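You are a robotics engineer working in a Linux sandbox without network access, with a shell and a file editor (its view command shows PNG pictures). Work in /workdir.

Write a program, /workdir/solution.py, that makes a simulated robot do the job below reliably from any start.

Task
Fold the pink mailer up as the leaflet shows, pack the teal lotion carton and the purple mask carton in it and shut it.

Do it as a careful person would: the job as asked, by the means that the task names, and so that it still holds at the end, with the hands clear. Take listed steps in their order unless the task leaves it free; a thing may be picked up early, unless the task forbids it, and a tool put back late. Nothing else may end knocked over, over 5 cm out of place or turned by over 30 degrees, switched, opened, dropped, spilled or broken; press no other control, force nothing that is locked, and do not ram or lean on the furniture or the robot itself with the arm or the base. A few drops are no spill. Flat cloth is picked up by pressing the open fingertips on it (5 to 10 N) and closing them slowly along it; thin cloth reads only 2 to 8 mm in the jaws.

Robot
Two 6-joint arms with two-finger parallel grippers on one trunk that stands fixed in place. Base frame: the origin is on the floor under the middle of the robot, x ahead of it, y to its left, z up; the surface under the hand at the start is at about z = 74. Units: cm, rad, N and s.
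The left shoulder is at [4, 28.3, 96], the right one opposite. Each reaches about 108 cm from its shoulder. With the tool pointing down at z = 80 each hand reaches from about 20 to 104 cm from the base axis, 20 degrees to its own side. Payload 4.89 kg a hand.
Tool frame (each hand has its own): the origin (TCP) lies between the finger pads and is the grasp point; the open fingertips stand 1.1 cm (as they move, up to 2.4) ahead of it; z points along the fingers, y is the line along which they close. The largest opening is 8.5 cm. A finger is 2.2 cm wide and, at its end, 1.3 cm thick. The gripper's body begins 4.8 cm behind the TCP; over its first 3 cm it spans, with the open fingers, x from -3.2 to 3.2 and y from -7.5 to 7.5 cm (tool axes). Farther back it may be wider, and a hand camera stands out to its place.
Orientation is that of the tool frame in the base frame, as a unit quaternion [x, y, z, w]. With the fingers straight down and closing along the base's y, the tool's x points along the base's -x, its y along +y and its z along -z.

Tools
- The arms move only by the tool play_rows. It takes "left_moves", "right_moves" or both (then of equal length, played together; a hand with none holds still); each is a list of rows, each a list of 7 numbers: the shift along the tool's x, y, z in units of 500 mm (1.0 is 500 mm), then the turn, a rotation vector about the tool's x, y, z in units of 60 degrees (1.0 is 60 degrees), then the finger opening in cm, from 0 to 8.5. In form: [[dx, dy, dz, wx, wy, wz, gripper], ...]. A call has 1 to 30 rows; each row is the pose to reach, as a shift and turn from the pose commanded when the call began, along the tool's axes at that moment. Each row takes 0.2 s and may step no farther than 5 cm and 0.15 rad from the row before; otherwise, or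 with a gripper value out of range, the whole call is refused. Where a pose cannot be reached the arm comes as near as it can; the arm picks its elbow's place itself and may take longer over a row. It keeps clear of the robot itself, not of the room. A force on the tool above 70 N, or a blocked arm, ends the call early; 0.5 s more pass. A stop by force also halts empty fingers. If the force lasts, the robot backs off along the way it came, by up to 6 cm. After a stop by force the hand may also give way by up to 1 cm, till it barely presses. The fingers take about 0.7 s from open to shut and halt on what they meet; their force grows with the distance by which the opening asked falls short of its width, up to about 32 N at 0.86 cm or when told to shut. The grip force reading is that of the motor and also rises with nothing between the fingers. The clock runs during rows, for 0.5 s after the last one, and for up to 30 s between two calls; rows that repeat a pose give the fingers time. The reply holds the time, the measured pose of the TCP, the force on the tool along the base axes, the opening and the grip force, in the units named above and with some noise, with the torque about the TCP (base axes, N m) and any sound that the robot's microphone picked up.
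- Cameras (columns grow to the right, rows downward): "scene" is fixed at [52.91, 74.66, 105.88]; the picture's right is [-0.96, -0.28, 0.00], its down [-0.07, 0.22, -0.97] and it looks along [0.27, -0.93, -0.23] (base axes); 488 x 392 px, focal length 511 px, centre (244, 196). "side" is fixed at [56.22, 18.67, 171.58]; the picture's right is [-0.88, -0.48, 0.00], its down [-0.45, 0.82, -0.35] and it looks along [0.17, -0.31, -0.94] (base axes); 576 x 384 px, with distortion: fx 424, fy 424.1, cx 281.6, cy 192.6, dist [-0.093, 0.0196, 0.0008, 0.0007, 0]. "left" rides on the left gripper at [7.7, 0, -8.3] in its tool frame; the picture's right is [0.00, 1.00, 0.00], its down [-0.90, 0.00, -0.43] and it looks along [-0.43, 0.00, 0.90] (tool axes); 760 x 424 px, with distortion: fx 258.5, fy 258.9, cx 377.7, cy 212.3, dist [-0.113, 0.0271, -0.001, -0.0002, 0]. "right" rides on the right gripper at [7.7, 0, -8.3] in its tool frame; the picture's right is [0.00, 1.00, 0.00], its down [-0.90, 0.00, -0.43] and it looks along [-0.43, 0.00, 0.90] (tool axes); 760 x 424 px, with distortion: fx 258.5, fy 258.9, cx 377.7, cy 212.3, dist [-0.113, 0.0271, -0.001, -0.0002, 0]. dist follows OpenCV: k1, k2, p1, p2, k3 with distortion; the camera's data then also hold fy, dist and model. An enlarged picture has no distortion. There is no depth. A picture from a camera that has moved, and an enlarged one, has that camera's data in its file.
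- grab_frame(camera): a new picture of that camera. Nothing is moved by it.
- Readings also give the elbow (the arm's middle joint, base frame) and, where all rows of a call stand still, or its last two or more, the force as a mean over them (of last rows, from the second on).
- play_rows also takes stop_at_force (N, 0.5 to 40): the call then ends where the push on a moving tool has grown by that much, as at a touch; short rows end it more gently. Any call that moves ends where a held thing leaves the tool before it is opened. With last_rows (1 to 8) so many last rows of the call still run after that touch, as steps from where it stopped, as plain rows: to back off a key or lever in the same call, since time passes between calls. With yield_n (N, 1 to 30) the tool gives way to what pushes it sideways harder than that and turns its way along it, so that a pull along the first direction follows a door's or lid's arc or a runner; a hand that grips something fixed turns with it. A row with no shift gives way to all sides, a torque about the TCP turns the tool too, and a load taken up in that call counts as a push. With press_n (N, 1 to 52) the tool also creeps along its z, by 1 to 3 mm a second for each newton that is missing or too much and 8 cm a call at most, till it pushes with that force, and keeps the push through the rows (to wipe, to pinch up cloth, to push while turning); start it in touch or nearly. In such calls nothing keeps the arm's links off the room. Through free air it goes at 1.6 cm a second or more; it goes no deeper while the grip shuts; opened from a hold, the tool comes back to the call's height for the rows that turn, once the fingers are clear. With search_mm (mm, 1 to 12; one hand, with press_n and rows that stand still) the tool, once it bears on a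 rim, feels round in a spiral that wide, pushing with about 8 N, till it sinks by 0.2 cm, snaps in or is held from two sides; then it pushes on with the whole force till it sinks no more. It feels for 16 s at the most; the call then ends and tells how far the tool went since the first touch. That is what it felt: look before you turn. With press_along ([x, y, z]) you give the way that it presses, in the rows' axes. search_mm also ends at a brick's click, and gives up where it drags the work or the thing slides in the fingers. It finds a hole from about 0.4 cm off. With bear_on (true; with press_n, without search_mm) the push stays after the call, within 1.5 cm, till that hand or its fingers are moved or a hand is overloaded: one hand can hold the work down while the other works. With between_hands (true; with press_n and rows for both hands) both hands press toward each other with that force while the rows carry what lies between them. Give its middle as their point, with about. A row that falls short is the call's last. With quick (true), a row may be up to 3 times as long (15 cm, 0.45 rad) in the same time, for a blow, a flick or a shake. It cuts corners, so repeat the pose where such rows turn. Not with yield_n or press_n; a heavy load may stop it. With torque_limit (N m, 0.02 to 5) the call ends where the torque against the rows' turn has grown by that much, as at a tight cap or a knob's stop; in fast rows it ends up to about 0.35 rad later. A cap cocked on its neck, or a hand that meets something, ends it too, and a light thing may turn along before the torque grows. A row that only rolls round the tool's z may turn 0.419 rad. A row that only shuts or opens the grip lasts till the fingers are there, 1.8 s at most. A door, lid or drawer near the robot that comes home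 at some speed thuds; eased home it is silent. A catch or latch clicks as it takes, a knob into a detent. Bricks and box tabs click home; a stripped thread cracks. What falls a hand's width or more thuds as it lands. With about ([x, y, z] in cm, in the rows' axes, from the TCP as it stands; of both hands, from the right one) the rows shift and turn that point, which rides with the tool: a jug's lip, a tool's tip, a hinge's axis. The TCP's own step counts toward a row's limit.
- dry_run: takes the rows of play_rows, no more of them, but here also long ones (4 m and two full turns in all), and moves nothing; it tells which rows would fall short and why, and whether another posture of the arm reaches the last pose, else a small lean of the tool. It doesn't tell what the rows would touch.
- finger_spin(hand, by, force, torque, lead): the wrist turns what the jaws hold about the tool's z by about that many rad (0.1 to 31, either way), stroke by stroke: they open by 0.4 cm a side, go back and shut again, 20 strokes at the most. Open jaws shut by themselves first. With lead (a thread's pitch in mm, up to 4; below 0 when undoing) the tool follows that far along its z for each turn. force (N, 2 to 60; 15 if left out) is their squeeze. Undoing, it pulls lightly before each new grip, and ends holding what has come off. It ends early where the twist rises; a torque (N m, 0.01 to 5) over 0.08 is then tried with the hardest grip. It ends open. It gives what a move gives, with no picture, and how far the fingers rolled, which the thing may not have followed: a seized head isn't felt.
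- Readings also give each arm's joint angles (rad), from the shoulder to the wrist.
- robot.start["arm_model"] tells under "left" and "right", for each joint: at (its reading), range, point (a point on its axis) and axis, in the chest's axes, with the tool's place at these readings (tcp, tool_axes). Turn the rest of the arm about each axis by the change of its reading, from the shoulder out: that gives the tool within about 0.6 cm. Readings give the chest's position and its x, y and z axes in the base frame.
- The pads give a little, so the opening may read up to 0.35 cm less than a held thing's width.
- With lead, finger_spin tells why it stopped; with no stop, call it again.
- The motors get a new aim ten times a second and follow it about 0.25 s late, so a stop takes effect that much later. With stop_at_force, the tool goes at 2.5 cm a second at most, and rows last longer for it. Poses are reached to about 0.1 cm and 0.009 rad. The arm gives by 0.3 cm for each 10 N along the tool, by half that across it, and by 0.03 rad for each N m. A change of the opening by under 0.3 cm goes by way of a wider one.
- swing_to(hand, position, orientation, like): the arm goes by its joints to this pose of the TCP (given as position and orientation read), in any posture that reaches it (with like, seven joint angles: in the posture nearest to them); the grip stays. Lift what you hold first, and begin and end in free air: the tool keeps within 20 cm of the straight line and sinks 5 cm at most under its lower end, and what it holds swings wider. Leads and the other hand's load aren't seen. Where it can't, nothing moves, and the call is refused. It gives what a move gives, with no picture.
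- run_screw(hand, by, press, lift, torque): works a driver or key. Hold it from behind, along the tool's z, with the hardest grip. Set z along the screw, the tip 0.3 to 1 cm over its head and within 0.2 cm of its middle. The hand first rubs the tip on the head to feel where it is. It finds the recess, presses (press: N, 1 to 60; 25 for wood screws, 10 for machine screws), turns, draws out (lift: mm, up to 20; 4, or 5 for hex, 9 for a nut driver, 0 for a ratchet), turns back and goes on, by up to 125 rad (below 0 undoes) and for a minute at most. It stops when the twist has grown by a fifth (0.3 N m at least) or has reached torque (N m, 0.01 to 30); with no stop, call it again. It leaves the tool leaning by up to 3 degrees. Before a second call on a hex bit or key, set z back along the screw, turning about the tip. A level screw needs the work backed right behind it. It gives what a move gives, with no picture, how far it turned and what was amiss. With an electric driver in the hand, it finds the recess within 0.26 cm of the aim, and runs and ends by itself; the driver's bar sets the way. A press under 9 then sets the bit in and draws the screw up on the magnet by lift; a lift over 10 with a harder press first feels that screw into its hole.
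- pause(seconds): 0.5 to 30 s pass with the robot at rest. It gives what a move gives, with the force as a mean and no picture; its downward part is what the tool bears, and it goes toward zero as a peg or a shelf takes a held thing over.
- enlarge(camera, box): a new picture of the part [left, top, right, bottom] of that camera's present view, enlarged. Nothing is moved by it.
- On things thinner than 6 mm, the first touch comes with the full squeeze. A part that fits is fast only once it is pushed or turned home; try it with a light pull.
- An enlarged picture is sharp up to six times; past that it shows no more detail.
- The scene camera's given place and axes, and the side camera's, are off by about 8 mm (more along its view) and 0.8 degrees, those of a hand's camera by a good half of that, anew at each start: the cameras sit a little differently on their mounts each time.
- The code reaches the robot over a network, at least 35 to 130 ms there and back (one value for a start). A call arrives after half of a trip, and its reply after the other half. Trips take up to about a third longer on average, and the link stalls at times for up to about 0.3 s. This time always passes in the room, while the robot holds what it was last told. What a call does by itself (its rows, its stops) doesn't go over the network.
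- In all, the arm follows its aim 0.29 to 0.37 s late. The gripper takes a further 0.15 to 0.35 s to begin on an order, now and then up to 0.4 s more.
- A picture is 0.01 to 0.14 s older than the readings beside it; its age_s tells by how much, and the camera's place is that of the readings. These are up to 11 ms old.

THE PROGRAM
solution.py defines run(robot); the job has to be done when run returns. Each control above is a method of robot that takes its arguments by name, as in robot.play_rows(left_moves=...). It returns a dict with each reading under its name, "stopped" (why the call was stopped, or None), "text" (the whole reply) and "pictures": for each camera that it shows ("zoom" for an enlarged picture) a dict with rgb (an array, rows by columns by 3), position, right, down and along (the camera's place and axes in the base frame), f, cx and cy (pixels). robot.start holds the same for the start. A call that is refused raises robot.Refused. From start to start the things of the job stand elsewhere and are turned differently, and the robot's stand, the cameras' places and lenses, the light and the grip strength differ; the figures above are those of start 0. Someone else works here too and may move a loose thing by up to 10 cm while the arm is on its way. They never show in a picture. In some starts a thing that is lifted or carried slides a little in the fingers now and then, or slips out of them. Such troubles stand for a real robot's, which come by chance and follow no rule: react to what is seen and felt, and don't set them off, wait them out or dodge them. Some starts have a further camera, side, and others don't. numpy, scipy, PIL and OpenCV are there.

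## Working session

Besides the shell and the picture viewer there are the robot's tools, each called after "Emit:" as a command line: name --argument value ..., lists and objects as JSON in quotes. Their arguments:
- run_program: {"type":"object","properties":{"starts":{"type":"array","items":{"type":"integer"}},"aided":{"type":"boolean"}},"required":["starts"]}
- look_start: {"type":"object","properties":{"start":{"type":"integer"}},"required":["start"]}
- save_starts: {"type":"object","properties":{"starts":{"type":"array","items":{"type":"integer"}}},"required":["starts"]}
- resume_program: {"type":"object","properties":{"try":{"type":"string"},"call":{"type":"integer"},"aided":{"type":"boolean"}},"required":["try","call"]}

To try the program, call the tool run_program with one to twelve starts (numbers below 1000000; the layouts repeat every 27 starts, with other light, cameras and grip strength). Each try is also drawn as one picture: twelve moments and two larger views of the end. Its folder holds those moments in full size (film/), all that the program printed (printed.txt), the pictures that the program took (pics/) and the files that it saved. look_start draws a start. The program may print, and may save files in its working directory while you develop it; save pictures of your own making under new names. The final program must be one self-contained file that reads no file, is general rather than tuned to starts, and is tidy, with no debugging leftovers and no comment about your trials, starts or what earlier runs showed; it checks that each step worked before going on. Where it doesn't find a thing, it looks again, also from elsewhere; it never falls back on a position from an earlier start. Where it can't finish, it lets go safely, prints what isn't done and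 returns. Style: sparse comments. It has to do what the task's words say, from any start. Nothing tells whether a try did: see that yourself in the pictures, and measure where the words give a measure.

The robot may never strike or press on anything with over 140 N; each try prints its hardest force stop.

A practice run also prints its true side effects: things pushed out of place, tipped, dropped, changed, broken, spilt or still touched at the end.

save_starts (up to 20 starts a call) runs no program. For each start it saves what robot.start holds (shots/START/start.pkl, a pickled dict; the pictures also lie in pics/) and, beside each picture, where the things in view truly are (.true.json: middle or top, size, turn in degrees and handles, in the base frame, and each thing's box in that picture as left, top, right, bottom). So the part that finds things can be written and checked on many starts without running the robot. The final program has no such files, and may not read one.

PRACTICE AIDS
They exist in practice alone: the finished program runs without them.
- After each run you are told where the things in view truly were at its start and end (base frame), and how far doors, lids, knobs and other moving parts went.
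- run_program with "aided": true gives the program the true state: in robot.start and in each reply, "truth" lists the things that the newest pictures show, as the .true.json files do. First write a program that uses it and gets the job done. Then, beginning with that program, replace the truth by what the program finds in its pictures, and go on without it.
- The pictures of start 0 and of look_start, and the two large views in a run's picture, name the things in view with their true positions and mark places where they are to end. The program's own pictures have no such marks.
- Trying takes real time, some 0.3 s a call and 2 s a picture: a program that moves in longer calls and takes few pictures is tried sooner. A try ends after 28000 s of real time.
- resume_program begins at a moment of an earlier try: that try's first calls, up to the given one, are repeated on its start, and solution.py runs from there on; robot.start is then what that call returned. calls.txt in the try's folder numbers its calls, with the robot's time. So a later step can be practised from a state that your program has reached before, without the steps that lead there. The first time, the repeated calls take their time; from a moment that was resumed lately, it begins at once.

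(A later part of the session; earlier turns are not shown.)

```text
truly, at the end (base frame, cm): pink mailer middle [63.2, 0.2, 74.1], turned -93.0 degrees; teal lotion carton middle [63.6, 0.4, 75.2], turned 177.0 degrees; pink mailer inside top [63.6, 0.2, 74.3], turned -93.0 degrees; purple mask carton middle [63.0, -0.1, 77.0], turned 85.0 degrees; pink mailer right wall top middle [62.7, -8.3, 80.2], turned to 94.5 degrees (shut 90.0, open 0.0); pink mailer left wall top middle [63.6, 8.7, 80.2], turned to 93.4 degrees (shut 90.0, open 0.0); pink mailer left front ear middle [60.7, 8.9, 77.0], turned to 89.5 degrees (shut 90.0, open 0.0); pink mailer right front ear middle [59.9, -8.1, 77.0], turned to 89.5 degrees (shut 90.0, open 0.0); pink mailer right outer wall middle [62.7, -8.6, 77.2], turned to 89.6 degrees (shut 90.0, open 0.0); pink mailer left outer wall middle [63.6, 9.1, 77.2], turned to 89.6 degrees (shut 90.0, open 0.0); pink mailer right inner wall middle [62.8, -7.9, 77.2], turned to 84.8 degrees (shut 90.0, open 0.0); pink mailer left inner wall middle [63.6, 8.3, 77.2], turned to 85.9 degrees (shut 90.0, open 0.0); pink mailer right lid wing middle [63.0, -7.2, 77.8], turned to 98.6 degrees (shut 90.0, open 0.0); pink mailer left lid wing middle [63.8, 7.6, 77.8], turned to 97.6 degrees (shut 90.0, open 0.0); pink mailer right back ear middle [65.6, -8.4, 77.1], turned to 89.4 degrees (shut 90.0, open 0.0); pink mailer left back ear middle [66.5, 8.6, 77.1], turned to 89.4 degrees (shut 90.0, open 0.0)
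truly, parts that move: pink mailer right inner wall turns from 90 (shut) to 0 (open) degrees: -0 at the start, -0 to 100.4 on the way, 84.8 at the end; pink mailer right wall top turns from 90 (shut) to 0 (open) degrees: -0 at the start, -0.1 to 98.8 on the way, 94.5 at the end; pink mailer right outer wall turns from 90 (shut) to 0 (open) degrees: -0 at the start, -0.1 to 90.5 on the way, 89.6 at the end; pink mailer right front ear turns from 90 (shut) to 0 (open) degrees: -0 at the start, -28.8 to 159.9 on the way, 89.5 at the end; pink mailer right back ear turns from 90 (shut) to 0 (open) degrees: 0 at the start, -27.9 to 153.4 on the way, 89.4 at the end; pink mailer tuck flap turns from 90 (shut) to 0 (open) degrees: -0 at the start, -0.5 to 109.5 on the way, 86.9 at the end; pink mailer left lid wing turns from 90 (shut) to 0 (open) degrees: 0 at the start, 0 to 168.7 on the way, 97.6 at the end; pink mailer front wall turns from 90 (shut) to 0 (open) degrees: 0 at the start, -0.1 to 148.8 on the way, 90.4 at the end
The mailer is folded, packed and shut.

start 231: the program ran to its end; ended at 721 s after 319 calls; force stops 0; side effects: none; picture: runs/072_start231/film.png
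truly, at the start (base frame, cm): pink mailer middle [70.1, 3.2, 74.1], turned 117.0 degrees; teal lotion carton middle [84.7, 41.5, 74.9], turned 161.0 degrees; pink mailer inside top [69.7, 3.0, 74.3], turned 117.0 degrees; purple mask carton middle [74.6, -27.3, 74.9], turned 51.0 degrees; pink mailer left lid wing middle [60.0, -13.0, 74.1], turned to 0.0 degrees (shut 90.0, open 0.0); pink mailer left back ear middle [67.7, -10.1, 74.1], turned to 0.0 degrees (shut 90.0, open 0.0); pink mailer right inner wall middle [61.7, 19.8, 74.1], turned to -0.0 degrees (shut 90.0, open 0.0); pink mailer right wall top middle [63.2, 16.8, 74.1], turned to -0.0 degrees (shut 90.0, open 0.0); pink mailer left inner wall middle [78.4, -13.4, 74.1], turned to -0.0 degrees (shut 90.0, open 0.0); pink mailer left wall top middle [76.9, -10.5, 74.1], turned to -0.0 degrees (shut 90.0, open 0.0); pink mailer right outer wall middle [64.7, 13.8, 74.1], turned to -0.0 degrees (shut 90.0, open 0.0); pink mailer left outer wall middle [75.4, -7.5, 74.1], turned to -0.0 degrees (shut 90.0, open 0.0); pink mailer right back ear middle [58.0, 9.2, 74.1], turned to 0.0 degrees (shut 90.0, open 0.0); teal colour bowl middle [65.3, -43.0, 76.6], turned 20.0 degrees; pink mailer lid middle [55.5, -4.1, 74.1], turned to -0.0 degrees (shut 90.0, open 0.0); pink mailer right front ear middle [72.4, 16.4, 74.1], turned to -0.0 degrees (shut 90.0, open 0.0)
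truly, at the end (base frame, cm): pink mailer middle [63.1, 2.4, 74.1], turned -93.0 degrees; teal lotion carton middle [63.5, 2.5, 75.2], turned 177.0 degrees; pink mailer inside top [63.5, 2.3, 74.3], turned -93.0 degrees; purple mask carton middle [62.6, 2.2, 77.0], turned 87.0 degrees; pink mailer left wall top middle [63.5, 10.9, 80.2], turned to 93.9 degrees (shut 90.0, open 0.0); pink mailer right wall top middle [62.7, -6.1, 80.2], turned to 94.1 degrees (shut 90.0, open 0.0); pink mailer left front ear middle [60.6, 11.0, 77.1], turned to 89.4 degrees (shut 90.0, open 0.0); pink mailer right front ear middle [59.8, -6.0, 77.1], turned to 89.4 degrees (shut 90.0, open 0.0); pink mailer left outer wall middle [63.5, 11.2, 77.2], turned to 89.6 degrees (shut 90.0, open 0.0); pink mailer right outer wall middle [62.7, -6.5, 77.2], turned to 89.6 degrees (shut 90.0, open 0.0); pink mailer left inner wall middle [63.5, 10.5, 77.2], turned to 85.5 degrees (shut 90.0, open 0.0); pink mailer left lid wing middle [63.6, 9.7, 77.8], turned to 99.7 degrees (shut 90.0, open 0.0); pink mailer right inner wall middle [62.7, -5.8, 77.2], turned to 85.2 degrees (shut 90.0, open 0.0); pink mailer right lid wing middle [62.9, -5.0, 77.8], turned to 98.8 degrees (shut 90.0, open 0.0); pink mailer right back ear middle [65.6, -6.3, 77.0], turned to 89.5 degrees (shut 90.0, open 0.0); pink mailer left back ear middle [66.3, 10.7, 77.0], turned to 89.5 degrees (shut 90.0, open 0.0)
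truly, parts that move: pink mailer left lid wing turns from 90 (shut) to 0 (open) degrees: 0 at the start, 0 to 171.5 on the way, 99.7 at the end; pink mailer left back ear turns from 90 (shut) to 0 (open) degrees: 0 at the start, -25.4 to 151.5 on the way, 89.5 at the end; pink mailer right inner wall turns from 90 (shut) to 0 (open) degrees: -0 at the start, -0 to 104.4 on the way, 85.2 at the end; pink mailer right wall top turns from 90 (shut) to 0 (open) degrees: -0 at the start, -0.2 to 98.2 on the way, 94.1 at the end; pink mailer left inner wall turns from 90 (shut) to 0 (open) degrees: -0 at the start, -0 to 104 on the way, 85.5 at the end; pink mailer left wall top turns from 90 (shut) to 0 (open) degrees: -0 at the start, -0.2 to 97.9 on the way, 93.9 at the end; pink mailer right outer wall turns from 90 (shut) to 0 (open) degrees: -0 at the start, -0.1 to 90.5 on the way, 89.6 at the end; pink mailer left outer wall turns from 90 (shut) to 0 (open) degrees: -0 at the start, -0.1 to 90.5 on the way, 89.6 at the end
pack the purple mask carton: the right hand met something unexpected
The mailer is folded, packed and shut.

start 232: the program ran to its end; ended at 822 s after 360 calls; force stops 0; side effects: none; picture: runs/072_start232/film.png
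truly, at the start (base frame, cm): pink mailer middle [77.1, -5.7, 74.1], turned -127.0 degrees; teal lotion carton middle [65.9, 29.8, 74.9], turned -137.0 degrees; pink mailer inside top [77.4, -5.9, 74.3], turned -127.0 degrees; purple mask carton middle [77.8, -36.2, 74.9], turned 44.0 degrees; pink mailer left front ear middle [77.0, 7.8, 74.1], turned to -0.0 degrees (shut 90.0, open 0.0); clamp bar middle [78.0, 44.8, 75.4], turned 0.0 degrees; pink mailer right inner wall middle [66.0, -20.6, 74.1], turned to -0.0 degrees (shut 90.0, open 0.0); pink mailer right wall top middle [67.9, -18.0, 74.1], turned to -0.0 degrees (shut 90.0, open 0.0); clamp bar middle [78.0, 49.0, 75.4], turned 0.0 degrees; pink mailer front wall middle [70.5, -0.8, 74.1], turned to 0.0 degrees (shut 90.0, open 0.0); teal colour bowl middle [70.3, -53.0, 76.6], turned 20.0 degrees; bar rest middle [78.0, 49.0, 74.5], turned 0.0 degrees; pink mailer right back ear middle [77.1, -19.1, 74.1], turned to 0.0 degrees (shut 90.0, open 0.0); pink mailer right outer wall middle [70.0, -15.2, 74.1], turned to -0.0 degrees (shut 90.0, open 0.0); pink mailer right lid wing middle [84.2, -23.3, 74.1], turned to 0.0 degrees (shut 90.0, open 0.0); pink mailer left wall top middle [86.2, 6.6, 74.1], turned to -0.0 degrees (shut 90.0, open 0.0)
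truly, at the end (base frame, cm): pink mailer middle [67.9, -0.1, 74.1], turned -87.0 degrees; teal lotion carton middle [68.3, 0.1, 75.2], turned -177.0 degrees; pink mailer inside top [68.3, -0.1, 74.3], turned -87.0 degrees; purple mask carton middle [67.5, -0.5, 77.0], turned 93.0 degrees; pink mailer left wall top middle [67.4, 8.4, 80.3], turned to 89.6 degrees (shut 90.0, open 0.0); pink mailer right wall top middle [68.4, -8.6, 80.2], turned to 91.0 degrees (shut 90.0, open 0.0); pink mailer left front ear middle [64.5, 8.2, 77.0], turned to 89.4 degrees (shut 90.0, open 0.0); pink mailer right front ear middle [65.5, -8.8, 77.0], turned to 89.4 degrees (shut 90.0, open 0.0); pink mailer left outer wall middle [67.3, 8.7, 77.2], turned to 89.5 degrees (shut 90.0, open 0.0); pink mailer left inner wall middle [67.4, 8.0, 77.3], turned to 89.7 degrees (shut 90.0, open 0.0); pink mailer right outer wall middle [68.4, -9.0, 77.2], turned to 89.5 degrees (shut 90.0, open 0.0); pink mailer left lid wing middle [67.7, 7.4, 77.8], turned to 95.7 degrees (shut 90.0, open 0.0); pink mailer right inner wall middle [68.3, -8.2, 77.3], turned to 88.4 degrees (shut 90.0, open 0.0); pink mailer right lid wing middle [68.6, -7.5, 77.8], turned to 97.3 degrees (shut 90.0, open 0.0); pink mailer left back ear middle [70.3, 8.5, 77.1], turned to 89.4 degrees (shut 90.0, open 0.0); pink mailer right back ear middle [71.3, -8.4, 77.1], turned to 89.4 degrees (shut 90.0, open 0.0)
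truly, parts that move: pink mailer left front ear turns from 90 (shut) to 0 (open) degrees: -0 at the start, -27.6 to 152.3 on the way, 89.4 at the end; pink mailer right inner wall turns from 90 (shut) to 0 (open) degrees: -0 at the start, -0 to 104.6 on the way, 88.4 at the end; pink mailer right wall top turns from 90 (shut) to 0 (open) degrees: -0 at the start, -0.2 to 92.6 on the way, 91 at the end; pink mailer front wall turns from 90 (shut) to 0 (open) degrees: 0 at the start, 0 to 148 on the way, 90.5 at the end; pink mailer right back ear turns from 90 (shut) to 0 (open) degrees: 0 at the start, -27.5 to 152.6 on the way, 89.4 at the end; pink mailer right outer wall turns from 90 (shut) to 0 (open) degrees: -0 at the start, -9.4 to 90.5 on the way, 89.5 at the end; pink mailer right lid wing turns from 90 (shut) to 0 (open) degrees: 0 at the start, 0 to 167.9 on the way, 97.3 at the end; pink mailer left wall top turns from 90 (shut) to 0 (open) degrees: -0 at the start, -0.2 to 91.7 on the way, 89.6 at the end
The mailer is folded, packed and shut.

start 235: the program ran to its end; ended at 829 s after 364 calls; force stops 0; side effects: none; picture: runs/072_start235/film.png
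truly, at the start (base frame, cm): pink mailer middle [80.1, 0.3, 74.1], turned -170.0 degrees; teal lotion carton middle [75.2, 21.5, 74.9], turned -93.0 degrees; pink mailer inside top [80.2, -0.1, 74.3], turned -170.0 degrees; purple mask carton middle [68.5, -27.9, 74.9], turned -71.0 degrees; pink mailer right front ear middle [68.2, 6.4, 74.1], turned to -0.0 degrees (shut 90.0, open 0.0); teal colour bowl middle [70.3, -43.0, 76.6], turned 20.0 degrees; pink mailer right lid wing middle [73.2, -17.4, 74.1], turned to 0.0 degrees (shut 90.0, open 0.0); pink mailer front wall middle [78.7, 8.4, 74.1], turned to 0.0 degrees (shut 90.0, open 0.0); pink mailer right back ear middle [71.0, -9.5, 74.1], turned to 0.0 degrees (shut 90.0, open 0.0); pink mailer right outer wall middle [68.4, -1.7, 74.1], turned to -0.0 degrees (shut 90.0, open 0.0); pink mailer right wall top middle [65.1, -2.3, 74.1], turned to -0.0 degrees (shut 90.0, open 0.0); pink mailer right inner wall middle [61.9, -2.9, 74.1], turned to -0.0 degrees (shut 90.0, open 0.0); pink mailer tuck flap middle [84.3, -23.2, 74.1], turned to -0.0 degrees (shut 90.0, open 0.0); pink mailer lid middle [83.0, -15.7, 74.1], turned to -0.0 degrees (shut 90.0, open 0.0); pink mailer left front ear middle [89.3, 10.1, 74.1], turned to -0.0 degrees (shut 90.0, open 0.0); pink colour bowl middle [87.3, -44.0, 76.6], turned -20.0 degrees
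truly, at the end (base frame, cm): pink mailer middle [68.5, 2.8, 74.1], turned -92.0 degrees; teal lotion carton middle [69.0, 3.0, 75.2], turned 178.0 degrees; pink mailer inside top [68.9, 2.8, 74.3], turned -92.0 degrees; purple mask carton middle [68.2, 2.3, 77.0], turned 87.0 degrees; pink mailer left wall top middle [68.8, 11.3, 80.2], turned to 93.7 degrees (shut 90.0, open 0.0); pink mailer right wall top middle [68.3, -5.7, 80.2], turned to 94.5 degrees (shut 90.0, open 0.0); pink mailer left front ear middle [66.0, 11.4, 77.0], turned to 89.5 degrees (shut 90.0, open 0.0); pink mailer left outer wall middle [68.8, 11.7, 77.2], turned to 89.6 degrees (shut 90.0, open 0.0); pink mailer right front ear middle [65.4, -5.6, 77.0], turned to 89.5 degrees (shut 90.0, open 0.0); pink mailer left inner wall middle [68.8, 10.9, 77.2], turned to 85.6 degrees (shut 90.0, open 0.0); pink mailer left lid wing middle [69.0, 10.2, 77.8], turned to 96.5 degrees (shut 90.0, open 0.0); pink mailer right outer wall middle [68.3, -6.0, 77.2], turned to 89.6 degrees (shut 90.0, open 0.0); pink mailer right inner wall middle [68.3, -5.3, 77.2], turned to 84.8 degrees (shut 90.0, open 0.0); pink mailer right lid wing middle [68.6, -4.5, 77.8], turned to 100.4 degrees (shut 90.0, open 0.0); pink mailer left back ear middle [71.7, 11.2, 77.1], turned to 89.4 degrees (shut 90.0, open 0.0); pink mailer right back ear middle [71.2, -5.8, 77.1], turned to 89.4 degrees (shut 90.0, open 0.0)
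truly, parts that move: pink mailer right front ear turns from 90 (shut) to 0 (open) degrees: -0 at the start, -27.8 to 156.7 on the way, 89.5 at the end; pink mailer right lid wing turns from 90 (shut) to 0 (open) degrees: 0 at the start, 0 to 171.8 on the way, 100.4 at the end; pink mailer front wall turns from 90 (shut) to 0 (open) degrees: 0 at the start, -0.2 to 148.5 on the way, 90.4 at the end; pink mailer right back ear turns from 90 (shut) to 0 (open) degrees: 0 at the start, -33.1 to 154 on the way, 89.4 at the end; pink mailer right outer wall turns from 90 (shut) to 0 (open) degrees: -0 at the start, -7.4 to 90.4 on the way, 89.6 at the end; pink mailer right wall top turns from 90 (shut) to 0 (open) degrees: -0 at the start, -0.2 to 98.8 on the way, 94.5 at the end; pink mailer right inner wall turns from 90 (shut) to 0 (open) degrees: -0 at the start, -0 to 110.4 on the way, 84.8 at the end; pink mailer tuck flap turns from 90 (shut) to 0 (open) degrees: -0 at the start, -0.8 to 114.1 on the way, 87 at the end
The mailer is folded, packed and shut.

start 240: the program ran to its end; ended at 794 s after 352 calls; force stops 0; side effects: none; picture: runs/072_start240/film.png
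truly, at the start (base frame, cm): pink mailer middle [69.0, 11.8, 74.1], turned -19.0 degrees; teal lotion carton middle [70.6, 44.9, 74.9], turned 33.0 degrees; pink mailer inside top [69.2, 12.2, 74.3], turned -19.0 degrees; purple mask carton middle [70.9, -16.0, 74.9], turned 102.0 degrees; pink mailer left lid wing middle [64.9, 30.4, 74.1], turned to 0.0 degrees (shut 90.0, open 0.0); pink mailer front wall middle [66.4, 4.1, 74.1], turned to 0.0 degrees (shut 90.0, open 0.0); pink mailer left back ear middle [61.5, 22.9, 74.1], turned to 0.0 degrees (shut 90.0, open 0.0); pink mailer right front ear middle [76.6, 0.7, 74.1], turned to -0.0 degrees (shut 90.0, open 0.0); pink mailer left inner wall middle [51.5, 17.8, 74.1], turned to -0.0 degrees (shut 90.0, open 0.0); pink mailer left front ear middle [56.3, 7.7, 74.1], turned to -0.0 degrees (shut 90.0, open 0.0); pink mailer left wall top middle [54.6, 16.7, 74.1], turned to -0.0 degrees (shut 90.0, open 0.0); pink mailer left outer wall middle [57.8, 15.7, 74.1], turned to -0.0 degrees (shut 90.0, open 0.0); pink mailer lid middle [74.3, 27.2, 74.1], turned to -0.0 degrees (shut 90.0, open 0.0); pink mailer tuck flap middle [76.7, 34.5, 74.1], turned to -0.0 degrees (shut 90.0, open 0.0); pink mailer right outer wall middle [80.3, 8.0, 74.1], turned to -0.0 degrees (shut 90.0, open 0.0); pink mailer back wall middle [71.7, 19.6, 74.1], turned to -0.0 degrees (shut 90.0, open 0.0)
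truly, at the end (base frame, cm): pink mailer middle [64.0, 2.6, 74.1], turned -96.0 degrees; teal lotion carton middle [64.5, 2.9, 75.2], turned -6.0 degrees; pink mailer inside top [64.4, 2.6, 74.3], turned -96.0 degrees; purple mask carton middle [63.7, 2.2, 77.0], turned -96.0 degrees; pink mailer right wall top middle [63.1, -5.9, 80.2], turned to 94.6 degrees (shut 90.0, open 0.0); pink mailer left wall top middle [64.9, 11.1, 80.2], turned to 94.2 degrees (shut 90.0, open 0.0); pink mailer left front ear middle [62.0, 11.4, 77.1], turned to 89.4 degrees (shut 90.0, open 0.0); pink mailer right front ear middle [60.2, -5.5, 77.1], turned to 89.5 degrees (shut 90.0, open 0.0); pink mailer right outer wall middle [63.1, -6.2, 77.2], turned to 89.6 degrees (shut 90.0, open 0.0); pink mailer right inner wall middle [63.2, -5.5, 77.2], turned to 84.7 degrees (shut 90.0, open 0.0); pink mailer left outer wall middle [64.9, 11.4, 77.2], turned to 89.6 degrees (shut 90.0, open 0.0); pink mailer right lid wing middle [63.4, -4.8, 77.8], turned to 97.6 degrees (shut 90.0, open 0.0); pink mailer left inner wall middle [64.9, 10.7, 77.2], turned to 85.1 degrees (shut 90.0, open 0.0); pink mailer left lid wing middle [64.9, 9.9, 77.8], turned to 100.5 degrees (shut 90.0, open 0.0); pink mailer right back ear middle [65.9, -6.1, 77.0], turned to 89.5 degrees (shut 90.0, open 0.0); teal colour bowl middle [65.3, -43.0, 76.6], turned 20.0 degrees
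truly, parts that move: pink mailer left lid wing turns from 90 (shut) to 0 (open) degrees: 0 at the start, 0 to 172 on the way, 100.5 at the end; pink mailer front wall turns from 90 (shut) to 0 (open) degrees: 0 at the start, -0.6 to 148.6 on the way, 89.2 at the end; pink mailer left back ear turns from 90 (shut) to 0 (open) degrees: 0 at the start, -27.1 to 151.8 on the way, 89.4 at the end; pink mailer right front ear turns from 90 (shut) to 0 (open) degrees: -0 at the start, -27.9 to 162.1 on the way, 89.5 at the end; pink mailer left inner wall turns from 90 (shut) to 0 (open) degrees: -0 at the start, -0 to 109.3 on the way, 85.1 at the end; pink mailer left front ear turns from 90 (shut) to 0 (open) degrees: -0 at the start, -27.9 to 156.7 on the way, 89.4 at the end; pink mailer left wall top turns from 90 (shut) to 0 (open) degrees: -0 at the start, -0.2 to 98.7 on the way, 94.2 at the end; pink mailer left outer wall turns from 90 (shut) to 0 (open) degrees: -0 at the start, -0.2 to 90.4 on the way, 89.6 at the end
The mailer is folded, packed and shut.

start 241: the program ran to its end; ended at 857 s after 381 calls; force stops 0; side effects: none; picture: runs/072_start241/film.png
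truly, at the start (base frame, cm): pink mailer middle [73.7, -20.5, 74.1], turned -59.0 degrees; teal lotion carton middle [75.9, 18.5, 74.9], turned -149.0 degrees; pink mailer inside top [74.0, -20.3, 74.3], turned -59.0 degrees; purple mask carton middle [77.8, -44.6, 74.9], turned -80.0 degrees; pink mailer left inner wall middle [64.2, -4.6, 74.1], turned to -0.0 degrees (shut 90.0, open 0.0); pink mailer left wall top middle [65.8, -7.4, 74.1], turned to -0.0 degrees (shut 90.0, open 0.0); pink mailer left outer wall middle [67.6, -10.3, 74.1], turned to -0.0 degrees (shut 90.0, open 0.0); pink mailer left front ear middle [61.2, -15.4, 74.1], turned to -0.0 degrees (shut 90.0, open 0.0); pink mailer left back ear middle [75.1, -7.2, 74.1], turned to 0.0 degrees (shut 90.0, open 0.0); pink mailer front wall middle [66.6, -24.7, 74.1], turned to 0.0 degrees (shut 90.0, open 0.0); pink mailer right front ear middle [72.2, -33.9, 74.1], turned to -0.0 degrees (shut 90.0, open 0.0); pink mailer left lid wing middle [82.5, -3.7, 74.1], turned to 0.0 degrees (shut 90.0, open 0.0); teal colour bowl middle [65.3, -58.0, 76.6], turned 20.0 degrees; pink mailer right outer wall middle [79.7, -30.8, 74.1], turned to -0.0 degrees (shut 90.0, open 0.0); pink mailer back wall middle [80.7, -16.3, 74.1], turned to -0.0 degrees (shut 90.0, open 0.0); pink mailer right wall top middle [81.5, -33.7, 74.1], turned to -0.0 degrees (shut 90.0, open 0.0)
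truly, at the end (base frame, cm): pink mailer middle [62.4, -1.2, 74.1], turned -86.0 degrees; teal lotion carton middle [62.8, -1.0, 75.2], turned -175.0 degrees; pink mailer inside top [62.8, -1.2, 74.3], turned -86.0 degrees; purple mask carton middle [62.2, -1.5, 77.0], turned 96.0 degrees; pink mailer left wall top middle [61.7, 7.2, 80.2], turned to 93.9 degrees (shut 90.0, open 0.0); pink mailer right wall top middle [63.0, -9.7, 80.2], turned to 94.1 degrees (shut 90.0, open 0.0); pink mailer left front ear middle [58.8, 7.0, 77.1], turned to 89.4 degrees (shut 90.0, open 0.0); pink mailer left outer wall middle [61.7, 7.6, 77.2], turned to 89.6 degrees (shut 90.0, open 0.0); pink mailer left inner wall middle [61.7, 6.9, 77.2], turned to 85.4 degrees (shut 90.0, open 0.0); pink mailer right front ear middle [60.1, -10.0, 77.1], turned to 89.4 degrees (shut 90.0, open 0.0); pink mailer left lid wing middle [62.0, 6.1, 77.8], turned to 97.9 degrees (shut 90.0, open 0.0); pink mailer left back ear middle [64.6, 7.5, 77.0], turned to 89.5 degrees (shut 90.0, open 0.0); pink mailer right outer wall middle [63.1, -10.1, 77.2], turned to 89.6 degrees (shut 90.0, open 0.0); pink mailer right inner wall middle [63.0, -9.4, 77.2], turned to 85.2 degrees (shut 90.0, open 0.0); pink mailer right lid wing middle [63.1, -8.6, 77.8], turned to 98.8 degrees (shut 90.0, open 0.0); pink mailer right back ear middle [65.9, -9.5, 77.0], turned to 89.5 degrees (shut 90.0, open 0.0)
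truly, parts that move: pink mailer left inner wall turns from 90 (shut) to 0 (open) degrees: -0 at the start, -0 to 100.8 on the way, 85.4 at the end; pink mailer left wall top turns from 90 (shut) to 0 (open) degrees: -0 at the start, -0.3 to 96 on the way, 93.9 at the end; pink mailer left outer wall turns from 90 (shut) to 0 (open) degrees: -0 at the start, -0.1 to 90.4 on the way, 89.6 at the end; pink mailer left front ear turns from 90 (shut) to 0 (open) degrees: -0 at the start, -27.8 to 154.3 on the way, 89.4 at the end; pink mailer left back ear turns from 90 (shut) to 0 (open) degrees: 0 at the start, -28.9 to 148.3 on the way, 89.5 at the end; pink mailer front wall turns from 90 (shut) to 0 (open) degrees: 0 at the start, -0.1 to 148.4 on the way, 89.4 at the end; pink mailer right front ear turns from 90 (shut) to 0 (open) degrees: -0 at the start, -27.8 to 156.4 on the way, 89.4 at the end; pink mailer left lid wing turns from 90 (shut) to 0 (open) degrees: 0 at the start, 0 to 169 on the way, 97.9 at the end
The mailer is folded, packed and shut.

start 242: the program ran to its end; ended at 830 s after 366 calls; force stops 0; side effects: none; picture: runs/072_start242/film.png
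truly, at the start (base frame, cm): pink mailer middle [77.6, -6.0, 74.1], turned -123.0 degrees; teal lotion carton middle [70.6, 14.6, 74.9], turned -53.0 degrees; pink mailer inside top [78.0, -6.2, 74.3], turned -123.0 degrees; purple mask carton middle [77.0, -34.5, 74.9], turned -178.0 degrees; pink mailer right inner wall middle [67.4, -21.5, 74.1], turned to -0.0 degrees (shut 90.0, open 0.0); pink mailer left front ear middle [76.8, 7.4, 74.1], turned to -0.0 degrees (shut 90.0, open 0.0); pink mailer right wall top middle [69.2, -18.8, 74.1], turned to -0.0 degrees (shut 90.0, open 0.0); clamp bar middle [78.0, 39.8, 75.4], turned 0.0 degrees; pink mailer front wall middle [70.8, -1.5, 74.1], turned to 0.0 degrees (shut 90.0, open 0.0); pink mailer right outer wall middle [71.1, -15.9, 74.1], turned to -0.0 degrees (shut 90.0, open 0.0); pink mailer right front ear middle [65.0, -10.5, 74.1], turned to -0.0 degrees (shut 90.0, open 0.0); clamp bar middle [78.0, 44.0, 75.4], turned 0.0 degrees; pink mailer right back ear middle [78.5, -19.4, 74.1], turned to 0.0 degrees (shut 90.0, open 0.0); bar rest middle [78.0, 44.0, 74.5], turned 0.0 degrees; pink mailer left outer wall middle [84.2, 4.0, 74.1], turned to -0.0 degrees (shut 90.0, open 0.0); pink mailer left wall top middle [86.0, 6.8, 74.1], turned to -0.0 degrees (shut 90.0, open 0.0)
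truly, at the end (base frame, cm): pink mailer middle [68.2, -1.5, 74.1], turned -86.0 degrees; teal lotion carton middle [68.6, -1.4, 75.2], turned 4.0 degrees; pink mailer inside top [68.6, -1.5, 74.3], turned -86.0 degrees; purple mask carton middle [67.9, -1.8, 77.0], turned -87.0 degrees; pink mailer left wall top middle [67.6, 7.0, 80.2], turned to 94.3 degrees (shut 90.0, open 0.0); pink mailer right wall top middle [68.7, -10.0, 80.2], turned to 93.3 degrees (shut 90.0, open 0.0); pink mailer left front ear middle [64.8, 6.8, 77.0], turned to 89.5 degrees (shut 90.0, open 0.0); pink mailer right front ear middle [65.9, -10.2, 77.0], turned to 89.5 degrees (shut 90.0, open 0.0); pink mailer left outer wall middle [67.6, 7.4, 77.2], turned to 89.6 degrees (shut 90.0, open 0.0); pink mailer right outer wall middle [68.8, -10.3, 77.2], turned to 89.6 degrees (shut 90.0, open 0.0); pink mailer left inner wall middle [67.6, 6.6, 77.2], turned to 85.0 degrees (shut 90.0, open 0.0); pink mailer left lid wing middle [68.0, 5.9, 77.8], turned to 99.4 degrees (shut 90.0, open 0.0); pink mailer right inner wall middle [68.7, -9.6, 77.2], turned to 86.0 degrees (shut 90.0, open 0.0); pink mailer right lid wing middle [69.0, -8.9, 77.8], turned to 95.7 degrees (shut 90.0, open 0.0); pink mailer left back ear middle [70.5, 7.2, 77.1], turned to 89.4 degrees (shut 90.0, open 0.0); pink mailer right back ear middle [71.7, -9.8, 77.1], turned to 89.4 degrees (shut 90.0, open 0.0)
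truly, parts that move: pink mailer right inner wall turns from 90 (shut) to 0 (open) degrees: -0 at the start, -0 to 110.7 on the way, 86 at the end; pink mailer left front ear turns from 90 (shut) to 0 (open) degrees: -0 at the start, -21.8 to 158.4 on the way, 89.5 at the end; pink mailer right wall top turns from 90 (shut) to 0 (open) degrees: -0 at the start, -0.1 to 98.2 on the way, 93.3 at the end; pink mailer front wall turns from 90 (shut) to 0 (open) degrees: 0 at the start, 0 to 146 on the way, 91.2 at the end; pink mailer right outer wall turns from 90 (shut) to 0 (open) degrees: -0 at the start, -0.4 to 90.5 on the way, 89.6 at the end; pink mailer right front ear turns from 90 (shut) to 0 (open) degrees: -0 at the start, -21.8 to 159.7 on the way, 89.5 at the end; pink mailer right back ear turns from 90 (shut) to 0 (open) degrees: 0 at the start, -24.3 to 149 on the way, 89.4 at the end; pink mailer left outer wall turns from 90 (shut) to 0 (open) degrees: -0 at the start, -0.2 to 90.5 on the way, 89.6 at the end
The mailer is folded, packed and shut.
```

```bash
cd /workdir; grep -v "dry" runs/072_start218/log.txt | cut -c1-230 | awk '/STEP.*pack the teal|pack the teal/{f=1} f' | head -5; grep -n "STEP\|PRINT" runs/072_start218/log.txt | cut -c1-120
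```

```text
=== step 7 pack the teal lotion carton after call 210
  SEE teal False q[0.13, 0.08] [95.01 19.88] 103.4 TRUE [95.0, 20.2, 74.9] 107.0
#212 t482 pick:810 l[95.  20.2 85.7] lF[ 0.  0. -0.]g8.10 rF[ 0. -0. -0.]g0.00 | [72.9, 0.5, 74.1] -93 t0 B=86 rfe=89 lfe=89 lbe=89 lo=90 rt=94 lt=94 li=85 lw=1 teal[95.0, 20.2, 74.9]107t0 purp[74.9, -40.1, 74.9]180t0  
  SEE teal True q[0.76] [95.06 20.11] 107.2 TRUE [95.0, 20.2, 74.9] 107.0
#214 t483 pick:817 l[95.  20.4 79.6] lF[-1. -0. -0.]g8.10 rF[0. 0. 1.]g0.00 | [72.9, 0.5, 74.1] -93 t0 B=86 rfe=89 lfe=89 lbe=89 lo=90 rt=94 lt=94 li=85 lw=1 teal[89.9, 22.8, 74.9]109t0 purp[74.9, -40.1, 74.9]180t0  
244:PRINT pack the teal lotion carton: the teal lotion carton is not in the fingers
265:PRINT pack the teal lotion carton: the teal lotion carton does not go in
319:PRINT carry the mailer into place: a move was stopped: out of reach
326:PRINT carry the mailer into place: a move was stopped: out of reach
333:PRINT carry the mailer into place: a move was stopped: out of reach
340:PRINT carry the mailer into place: a move was stopped: out of reach
348:PRINT Stopped: could not carry the mailer into place. Not done: fold the right wing in, fold the left wing in, shut 
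```

```bash
cd /workdir; sed -n '238,348p' runs/072_start218/log.txt | sed -E 's/ (B|F|L|rfe|lfe|lbe|rbe|lo|ro|rt|lt|li|ri|lw|rw)=-?[0-9]+//g' | cut -c1-215
```

```text
#212 t482 pick:810 l[95.  20.2 85.7] lF[ 0.  0. -0.]g8.10 rF[ 0. -0. -0.]g0.00 | [72.9, 0.5, 74.1] -93 t0 teal[95.0, 20.2, 74.9]107t0 purp[74.9, -40.1, 74.9]180t0  
  SEE teal True q[0.76] [95.06 20.11] 107.2 TRUE [95.0, 20.2, 74.9] 107.0
#214 t483 pick:817 l[95.  20.4 79.6] lF[-1. -0. -0.]g8.10 rF[0. 0. 1.]g0.00 | [72.9, 0.5, 74.1] -93 t0 teal[89.9, 22.8, 74.9]109t0 purp[74.9, -40.1, 74.9]180t0  
#215 t485 pick:818 l[95.  20.4 76.6] lF[ 0.  0. -0.]g8.10 rF[ 0. -0.  0.]g0.00 | [72.9, 0.5, 74.1] -93 t0 teal[87.5, 24.2, 74.9]109t0 purp[74.9, -40.1, 74.9]180t0  
#216 t486 pick:819 l[95.  20.4 76.6] lF[-0. -0.  0.]g4.09 rF[ 0.  0. -0.]g0.00 | [72.9, 0.5, 74.1] -93 t0 teal[87.5, 24.2, 74.9]109t0 purp[74.9, -40.1, 74.9]180t0  
#217 t488 pick:820 l[95.  20.4 76.6] lF[-0.  0.  0.]g8.09 rF[-0. -0.  0.]g0.00 | [72.9, 0.5, 74.1] -93 t0 teal[87.5, 24.2, 74.9]109t0 purp[74.9, -40.1, 74.9]180t0  
PRINT pack the teal lotion carton: the teal lotion carton is not in the fingers
#218 t490 retreat:769 r[ 61.4 -28.7 104.5] lF[-1.  0.  0.]g8.09 rF[ 0. -1.  0.]g0.00 | [72.9, 0.5, 74.1] -93 t0   
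#219 t493 retreat:769 l[94.5 21.5 97.7] lF[0. 1. 1.]g8.09 rF[-0.  0. -0.]g0.00 | [72.9, 0.5, 74.1] -93 t0    left hand out of reach, approached as far as the arm can
#220 t496 stand_by:752 l[62.3 26.  98.2] r[ 62.3 -26.   98.2] lF[-1.  0.  0.]g0.00 rF[0. 0. 0.]g0.00 | [72.9, 0.5, 74.1] -93 t0   
  SEE True n2 q[0.98] 0.3s [73.11 0.52] -93.0 T=-2 
   TRUE [72.9, 0.5, 74.1] -93 t0
#223 t499 is_inside:904 l[ 73.8   2.4 102.3] lF[ 0. -1.  0.]g0.00 rF[-0.  0. -0.]g0.00 | [72.9, 0.5, 74.1] -93 t0   
#225 t502 stand_by:752 l[62.4 25.8 98.2] lF[-1.  0. -0.]g0.00 rF[-0.  0. -0.]g0.00 | [72.9, 0.5, 74.1] -93 t0   
  SEE teal True q[0.0, 0.55] [87.36 23.78] 108.9 TRUE [87.5, 24.2, 74.9] 109.0
#226 dry choose_grasp:798 left_moves every row is in reach
#227 t507 pick:810 l[87.2 24.3 85.6] lF[ 0. -0. -0.]g8.04 rF[ 0.  0. -0.]g0.00 | [72.9, 0.5, 74.1] -93 t0 teal[87.5, 24.2, 74.9]109t0 purp[74.9, -40.1, 74.9]180t0  
  SEE teal True q[0.86] [87.46 24.30] 109.6 TRUE [87.5, 24.2, 74.9] 109.0
#229 t508 pick:817 l[87.4 24.8 79.5] lF[ 0. -0.  0.]g8.04 rF[ 0. -0.  0.]g0.00 | [72.9, 0.5, 74.1] -93 t0 teal[87.5, 24.2, 74.9]109t0 purp[74.9, -40.1, 74.9]180t0  
#230 t510 pick:818 l[87.3 24.8 76.6] lF[ 0.  0. -1.]g8.04 rF[ 0.  0. -0.]g0.00 | [72.9, 0.5, 74.1] -93 t0 teal[87.5, 24.2, 74.9]109t0 purp[74.9, -40.1, 74.9]180t0  
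#231 t512 pick:819 l[87.3 24.8 76.6] lF[-0. -0.  0.]g4.99 rF[-0. -0. -0.]g0.00 | [72.9, 0.5, 74.1] -93 t0 teal[87.5, 24.2, 74.9]109t0 purp[74.9, -40.1, 74.9]180t0  
#232 t513 pick:823 l[87.3 24.8 80. ] lF[ 0. -0. -0.]g4.99 rF[-1. -0. -0.]g0.00 | [72.9, 0.5, 74.1] -93 t0 teal[87.5, 24.2, 78.3]109t0 purp[74.9, -40.1, 74.9]180t0  
#233 t517 put_in:890 l[72.6 17.7 84.3] lF[ 0. -0. -0.]g4.99 rF[-0.  0.  0.]g0.00 | [72.9, 0.5, 74.1] -93 t0 teal[73.2, 17.6, 82.7]177t0 purp[74.9, -40.1, 74.9]180t0  
  SEE True n1 q[1.0] 0.2s [73.23 0.67] -93.1 T=-2 
   TRUE [72.9, 0.5, 74.1] -93 t0
#235 t520 put_in:893 l[73.2  0.8 83.8] lF[ 1.  0. -0.]g4.99 rF[0. 0. 1.]g0.00 | [72.9, 0.5, 74.1] -93 t0 teal[73.8, 0.8, 82.2]177t0 purp[74.9, -40.1, 74.9]180t0  
#236 t522 put_in:894 l[73.3  0.8 82.8] lF[ 0.  0. -0.]g4.99 rF[-1. -0. -1.]g0.00 | [73.1, 0.5, 74.1] -93 t0 teal[74.0, 0.7, 81.1]177t1 purp[74.9, -40.1, 74.9]180t0  STOP stopped in row 4 (left hand): the force on th
PRINT pack the teal lotion carton: the teal lotion carton does not go in
#237 t526 retreat:760 l[87.2 24.7 78.2] lF[-1.  0. -1.]g4.99 rF[ 0.  0. -0.]g0.00 | [76.2, 1.8, 74.1] -110 t0   
#238 t528 retreat:761 l[87.2 24.7 76.7] lF[ 0. -0. -2.]g4.99 rF[1. 1. 0.]g0.00 | [76.2, 1.8, 74.1] -110 t0   
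#239 t530 retreat:769 r[ 61.4 -28.8 104.6] lF[ 0.  0. -1.]g4.99 rF[ 1.  0. -1.]g0.00 | [76.2, 1.8, 74.1] -110 t0   
#240 t531 retreat:767 l[87.2 24.7 76.7] lF[-0.  0. -0.]g5.99 rF[-0.  0.  0.]g0.00 | [76.2, 1.8, 74.1] -110 t0   
#241 t534 retreat:769 l[86.7 25.8 99.5] lF[ 0. -0. -1.]g5.99 rF[-0. -0.  0.]g0.00 | [76.2, 1.8, 74.1] -110 t0   
#242 t538 stand_by:752 l[62.4 25.8 98.3] r[ 62.3 -25.9  98.2] lF[-1.  0. -0.]g0.00 rF[ 0.  0. -0.]g0.00 | [76.2, 1.8, 74.1] -110 t0   
  SEE True n2 q[0.94] 0.2s [76.31 1.90] -110.2 T=-2 
   TRUE [76.2, 1.8, 74.1] -110 t0
#245 t541 is_inside:904 l[ 77.6   3.6 102.3] lF[ 1. -1.  0.]g0.00 rF[-0. -0. -0.]g0.00 | [76.2, 1.8, 74.1] -110 t0   
#247 t544 stand_by:752 l[62.5 25.9 98.1] lF[-0.  0.  0.]g0.00 rF[-0. -0.  0.]g0.00 | [76.2, 1.8, 74.1] -110 t0   
  SEE teal True q[0.79] [87.24 23.83] 109.8 TRUE [87.4, 24.1, 74.9] 110.0
#248 dry choose_grasp:798 left_moves every row is in reach
#249 t548 pick:810 l[87.  24.3 85.6] lF[ 0.  0. -0.]g7.99 rF[ 0.  0. -0.]g0.00 | [76.2, 1.8, 74.1] -110 t0 teal[87.4, 24.1, 74.9]110t0 purp[74.9, -40.1, 74.9]180t0  
  SEE teal True q[0.9] [87.38 24.24] 109.9 TRUE [87.4, 24.1, 74.9] 110.0
#251 t549 pick:817 l[87.1 24.7 79.6] lF[0. 0. 0.]g7.99 rF[-0.  0.  0.]g0.00 | [76.2, 1.8, 74.1] -110 t0 teal[87.4, 24.1, 74.9]110t0 purp[74.9, -40.1, 74.9]180t0  
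#252 t551 pick:818 l[87.2 24.6 76.6] lF[-1.  0. -0.]g7.99 rF[ 0. -0.  1.]g0.00 | [76.2, 1.8, 74.1] -110 t0 teal[87.4, 24.1, 74.9]110t0 purp[74.9, -40.1, 74.9]180t0  
#253 t553 pick:819 l[87.2 24.6 76.6] lF[0. 0. 0.]g5.00 rF[-0.  0. -0.]g0.00 | [76.2, 1.8, 74.1] -110 t0 teal[87.4, 24.1, 74.9]110t0 purp[74.9, -40.1, 74.9]180t0  
#254 t554 pick:823 l[87.2 24.7 80. ] lF[-0.  0.  0.]g5.00 rF[0. 1. 0.]g0.00 | [76.2, 1.8, 74.1] -110 t0 teal[87.4, 24.1, 78.3]110t0 purp[74.9, -40.1, 74.9]180t0  
#255 t557 put_in:890 l[80.8 18.4 84.3] lF[-1. -0. -0.]g5.00 rF[ 0.  0. -0.]g0.00 | [76.2, 1.8, 74.1] -110 t0 teal[81.4, 18.2, 82.6]160t0 purp[74.9, -40.1, 74.9]180t0  
  SEE True n1 q[0.96] 0.2s [76.39 2.06] -110.0 T=-2 
   TRUE [76.2, 1.8, 74.1] -110 t0
#257 t560 put_in:893 l[76.3  2.  83.9] lF[ 1. -0. -1.]g5.00 rF[-1.  0.  0.]g0.00 | [76.2, 1.8, 74.1] -110 t0 teal[76.8, 1.8, 82.1]160t0 purp[74.9, -40.1, 74.9]180t0  
#258 t564 put_in:894 l[76.3  2.1 76.9] lF[ 0. -0.  0.]g5.00 rF[-0. -0. -1.]g0.00 | [76.3, 1.8, 74.1] -110 t0 teal[76.9, 1.9, 75.2]160t0 purp[74.9, -40.1, 74.9]180t0  
#259 t566 put_in:898 l[76.3  2.1 76.8] lF[ 0. -0.  1.]g6.01 rF[ 0. -0. -0.]g0.00 | [76.3, 1.8, 74.1] -110 t0 teal[76.9, 1.9, 75.2]160t0 purp[74.9, -40.1, 74.9]180t0  
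#260 t568 put_in:899 l[74.3  2.8 88.7] lF[-0.  0.  1.]g6.01 rF[-0. -0.  0.]g0.00 | [76.3, 1.8, 74.1] -110 t0 teal[76.9, 1.9, 75.2]160t0 purp[74.9, -40.1, 74.9]180t0  
#261 t570 stand_by:752 l[62.3 26.1 98.2] r[ 62.4 -26.   98.2] lF[-1.  1.  0.]g0.02 rF[ 0.  0. -0.]g0.00 | [76.3, 1.8, 74.1] -110 t0   
  SEE True n2 q[0.95] 0.2s [76.40 1.87] -110.0 T=-3 
   TRUE [76.3, 1.8, 74.1] -110 t0
#264 t573 is_inside:904 l[ 77.6   3.5 102.3] lF[ 0. -0.  0.]g0.02 rF[ 0.  0. -0.]g0.00 | [76.3, 1.8, 74.1] -110 t0   
#266 t576 stand_by:752 l[62.3 25.9 98.1] lF[-1.  1. -0.]g0.02 rF[-0. -0. -0.]g0.00 | [76.3, 1.8, 74.1] -110 t0   
=== step 8 pack the purple mask carton after call 266
  SEE purple True q[0.73] [75.21 -39.79] -0.6 TRUE [74.9, -40.1, 74.9] 180.0
#267 dry choose_grasp:798 right_moves every row is in reach
#268 t579 pick:810 r[ 75.2 -39.8  85.6] lF[-0. -0.  0.]g0.02 rF[ 1. -0. -0.]g6.40 | [76.3, 1.8, 74.1] -110 t0 teal[76.9, 1.9, 75.2]160t0 purp[74.9, -40.1, 74.9]180t0  
  SEE purple True q[0.88] [75.18 -40.09] -0.2 TRUE [74.9, -40.1, 74.9] 180.0
#270 t580 pick:817 r[ 75.2 -40.2  79.6] lF[ 0. -1. -0.]g0.02 rF[-1. -0. -1.]g6.40 | [76.3, 1.8, 74.1] -110 t0 teal[76.9, 1.9, 75.2]160t0 purp[74.9, -40.1, 74.9]180t0  
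#271 t582 pick:818 r[ 75.2 -40.2  76.7] lF[ 0. -1. -1.]g0.02 rF[0. 0. 0.]g6.40 | [76.3, 1.8, 74.1] -110 t0 teal[76.9, 1.9, 75.2]160t0 purp[74.9, -40.1, 74.9]180t0  
#272 t584 pick:819 r[ 75.2 -40.2  76.7] lF[ 0.  0. -0.]g0.02 rF[-0. -0.  0.]g3.34 | [76.3, 1.8, 74.1] -110 t0 teal[76.9, 1.9, 75.2]160t0 purp[74.9, -40.2, 74.9]180t0  
#273 t585 pick:823 r[ 75.2 -40.1  80.2] lF[-1.  0.  1.]g0.02 rF[-0. -0. -0.]g3.34 | [76.3, 1.8, 74.1] -110 t0 teal[76.9, 1.9, 75.2]160t0 purp[75.0, -40.1, 78.4]180t0  
#274 t589 put_in:890 r[ 69.  -13.6  84.5] lF[-0. -0.  0.]g0.02 rF[ 0.  0. -0.]g3.34 | [76.3, 1.8, 74.1] -110 t0 teal[76.9, 1.9, 75.2]160t0 purp[69.5, -14.0, 82.8]-111t20  
  SEE True n1 q[0.94] 0.2s [76.35 1.77] -110.3 T=-3 
   TRUE [76.3, 1.8, 74.1] -110 t0
#276 t592 put_in:893 r[75.2  2.2 83.9] lF[ 0. -0. -0.]g0.02 rF[ 0. -0. -1.]g3.34 | [76.3, 1.8, 74.1] -110 t0 teal[76.9, 1.9, 75.2]160t0 purp[75.7, 1.7, 82.2]-111t20  
#277 t594 put_in:894 r[75.3  2.2 80.1] lF[ 0.  1. -0.]g0.02 rF[ 1. -0.  0.]g3.34 | [76.3, 1.8, 74.1] -110 t0 teal[76.9, 1.9, 75.2]160t0 purp[75.8, 1.7, 78.5]-111t20  
#278 t596 put_in:898 r[75.3  2.2 80.1] lF[-0. -0. -0.]g0.02 rF[ 0. -0.  0.]g4.38 | [76.3, 1.8, 74.1] -110 t0 teal[76.9, 1.9, 75.2]160t0 purp[76.0, 1.6, 77.0]-109t0  
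#279 t598 put_in:899 r[71.4  3.6 91.4] lF[-0. -0.  0.]g0.02 rF[ 0. -0. -0.]g4.38 | [76.3, 1.8, 74.1] -110 t0 teal[76.9, 1.9, 75.2]160t0 purp[76.0, 1.6, 77.0]-109t0  
#280 t601 stand_by:752 l[62.5 25.9 98.2] r[ 62.3 -26.   98.1] lF[ 0.  0. -0.]g0.02 rF[-1. -1. -0.]g0.00 | [76.3, 1.8, 74.1] -110 t0   
  SEE True n2 q[0.94] 0.2s [76.43 1.84] -110.0 T=-3 
   TRUE [76.3, 1.8, 74.1] -110 t0
#283 t604 is_inside:904 l[ 77.7   3.6 102.3] lF[ 0. -0.  0.]g0.02 rF[-0. -0.  0.]g0.00 | [76.3, 1.8, 74.1] -110 t0   
#285 t607 stand_by:752 l[62.3 26.  98.1] lF[-1.  0.  0.]g0.02 rF[-0. -0.  0.]g0.00 | [76.3, 1.8, 74.1] -110 t0   
=== step 9 fold the right wing in after call 285
#286 t612 carry:1333 l[ 82.2   0.  102.5] lF[-0.  0. -1.]g8.51 rF[-0. -0. -0.]g0.00 | [76.3, 1.8, 74.1] -110 t0    left hand out of reach, approached as far as the arm can
PRINT carry the mailer into place: a move was stopped: out of reach
#287 t613 retreat:769 l[ 82.1   0.2 103.4] lF[-0. -0.  0.]g8.51 rF[ 1. -0.  0.]g0.00 | [76.3, 1.8, 74.1] -110 t0    left hand out of reach, approached as far as the arm can
#288 t614 retreat:769 r[ 61.3 -28.7 104.5] lF[-0.  1.  0.]g8.51 rF[-0.  0.  1.]g0.00 | [76.3, 1.8, 74.1] -110 t0   
#289 t619 stand_by:752 l[62.3 25.9 98.2] r[ 62.5 -26.   98.2] lF[0. 0. 0.]g0.00 rF[ 0. -0.  0.]g0.00 | [76.3, 1.8, 74.1] -110 t0   
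  SEE True n2 q[0.94] 0.2s [76.40 1.84] -110.0 T=-3 
   TRUE [76.3, 1.8, 74.1] -110 t0
#292 t624 carry:1333 l[ 82.2   0.1 102.6] lF[0. 0. 0.]g8.53 rF[-1.  0. -1.]g0.00 | [76.3, 1.8, 74.1] -110 t0    left hand out of reach, approached as far as the arm can
PRINT carry the mailer into place: a move was stopped: out of reach
#293 t624 retreat:769 l[ 82.    0.2 103.4] lF[0. 0. 0.]g8.53 rF[1. 0. 0.]g0.00 | [76.3, 1.8, 74.1] -110 t0    left hand out of reach, approached as far as the arm can
#294 t626 retreat:769 r[ 61.4 -28.8 104.5] lF[ 1.  0. -0.]g8.53 rF[-0. -0.  0.]g0.00 | [76.3, 1.8, 74.1] -110 t0   
#295 t631 stand_by:752 l[62.3 25.9 98.4] r[ 62.4 -25.9  98.1] lF[-0. -0.  0.]g0.02 rF[ 0. -0.  0.]g0.00 | [76.3, 1.8, 74.1] -110 t0   
  SEE True n2 q[0.95] 0.3s [76.40 1.84] -109.9 T=-4 
   TRUE [76.3, 1.8, 74.1] -110 t0
#298 t636 carry:1333 l[ 82.2  -0.1 102.5] lF[ 0.  0. -0.]g8.52 rF[-1. -0. -0.]g0.00 | [76.3, 1.8, 74.1] -110 t0    left hand out of reach, approached as far as the arm can
PRINT carry the mailer into place: a move was stopped: out of reach
#299 t636 retreat:769 l[ 82.1   0.1 103.3] lF[ 0.  1. -0.]g8.52 rF[-1. -0. -0.]g0.00 | [76.3, 1.8, 74.1] -110 t0    left hand out of reach, approached as far as the arm can
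#300 t638 retreat:769 r[ 61.3 -28.7 104.5] lF[-0. -1.  0.]g8.52 rF[-1. -1. -1.]g0.00 | [76.3, 1.8, 74.1] -110 t0   
#301 t642 stand_by:752 l[62.3 25.8 98.2] r[ 62.3 -25.9  98.2] lF[-0.  0. -0.]g0.00 rF[ 0. -0. -0.]g0.00 | [76.3, 1.8, 74.1] -110 t0   
  SEE True n2 q[0.95] 0.3s [76.41 1.85] -110.0 T=-4 
   TRUE [76.3, 1.8, 74.1] -110 t0
#304 t647 carry:1333 l[ 82.3   0.1 102.4] lF[-1. -0. -0.]g8.51 rF[-0.  0.  0.]g0.00 | [76.3, 1.8, 74.1] -110 t0    left hand out of reach, approached as far as the arm can
PRINT carry the mailer into place: a move was stopped: out of reach
#305 t648 retreat:769 l[ 82.1   0.3 103.2] lF[1. 1. 0.]g8.51 rF[ 0. -0.  0.]g0.00 | [76.3, 1.8, 74.1] -110 t0    left hand out of reach, approached as far as the arm can
#306 t650 retreat:769 r[ 61.3 -28.7 104.5] lF[ 0. -0.  0.]g8.51 rF[-0.  0. -0.]g0.00 | [76.3, 1.8, 74.1] -110 t0   
#307 t654 stand_by:752 l[62.2 26.  98.1] r[ 62.3 -26.   98.2] lF[-0.  0. -0.]g0.00 rF[-0. -0. -0.]g0.00 | [76.3, 1.8, 74.1] -110 t0   
  SEE True n2 q[0.96] 0.2s [76.39 1.83] -109.9 T=-4 
   TRUE [76.3, 1.8, 74.1] -110 t0
=== step 10 fold the left wing in after call 309
=== step 11 shut the lid after call 309
PRINT Stopped: could not carry the mailer into place. Not done: fold the right wing in, fold the left wing in, shut the lid.
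```

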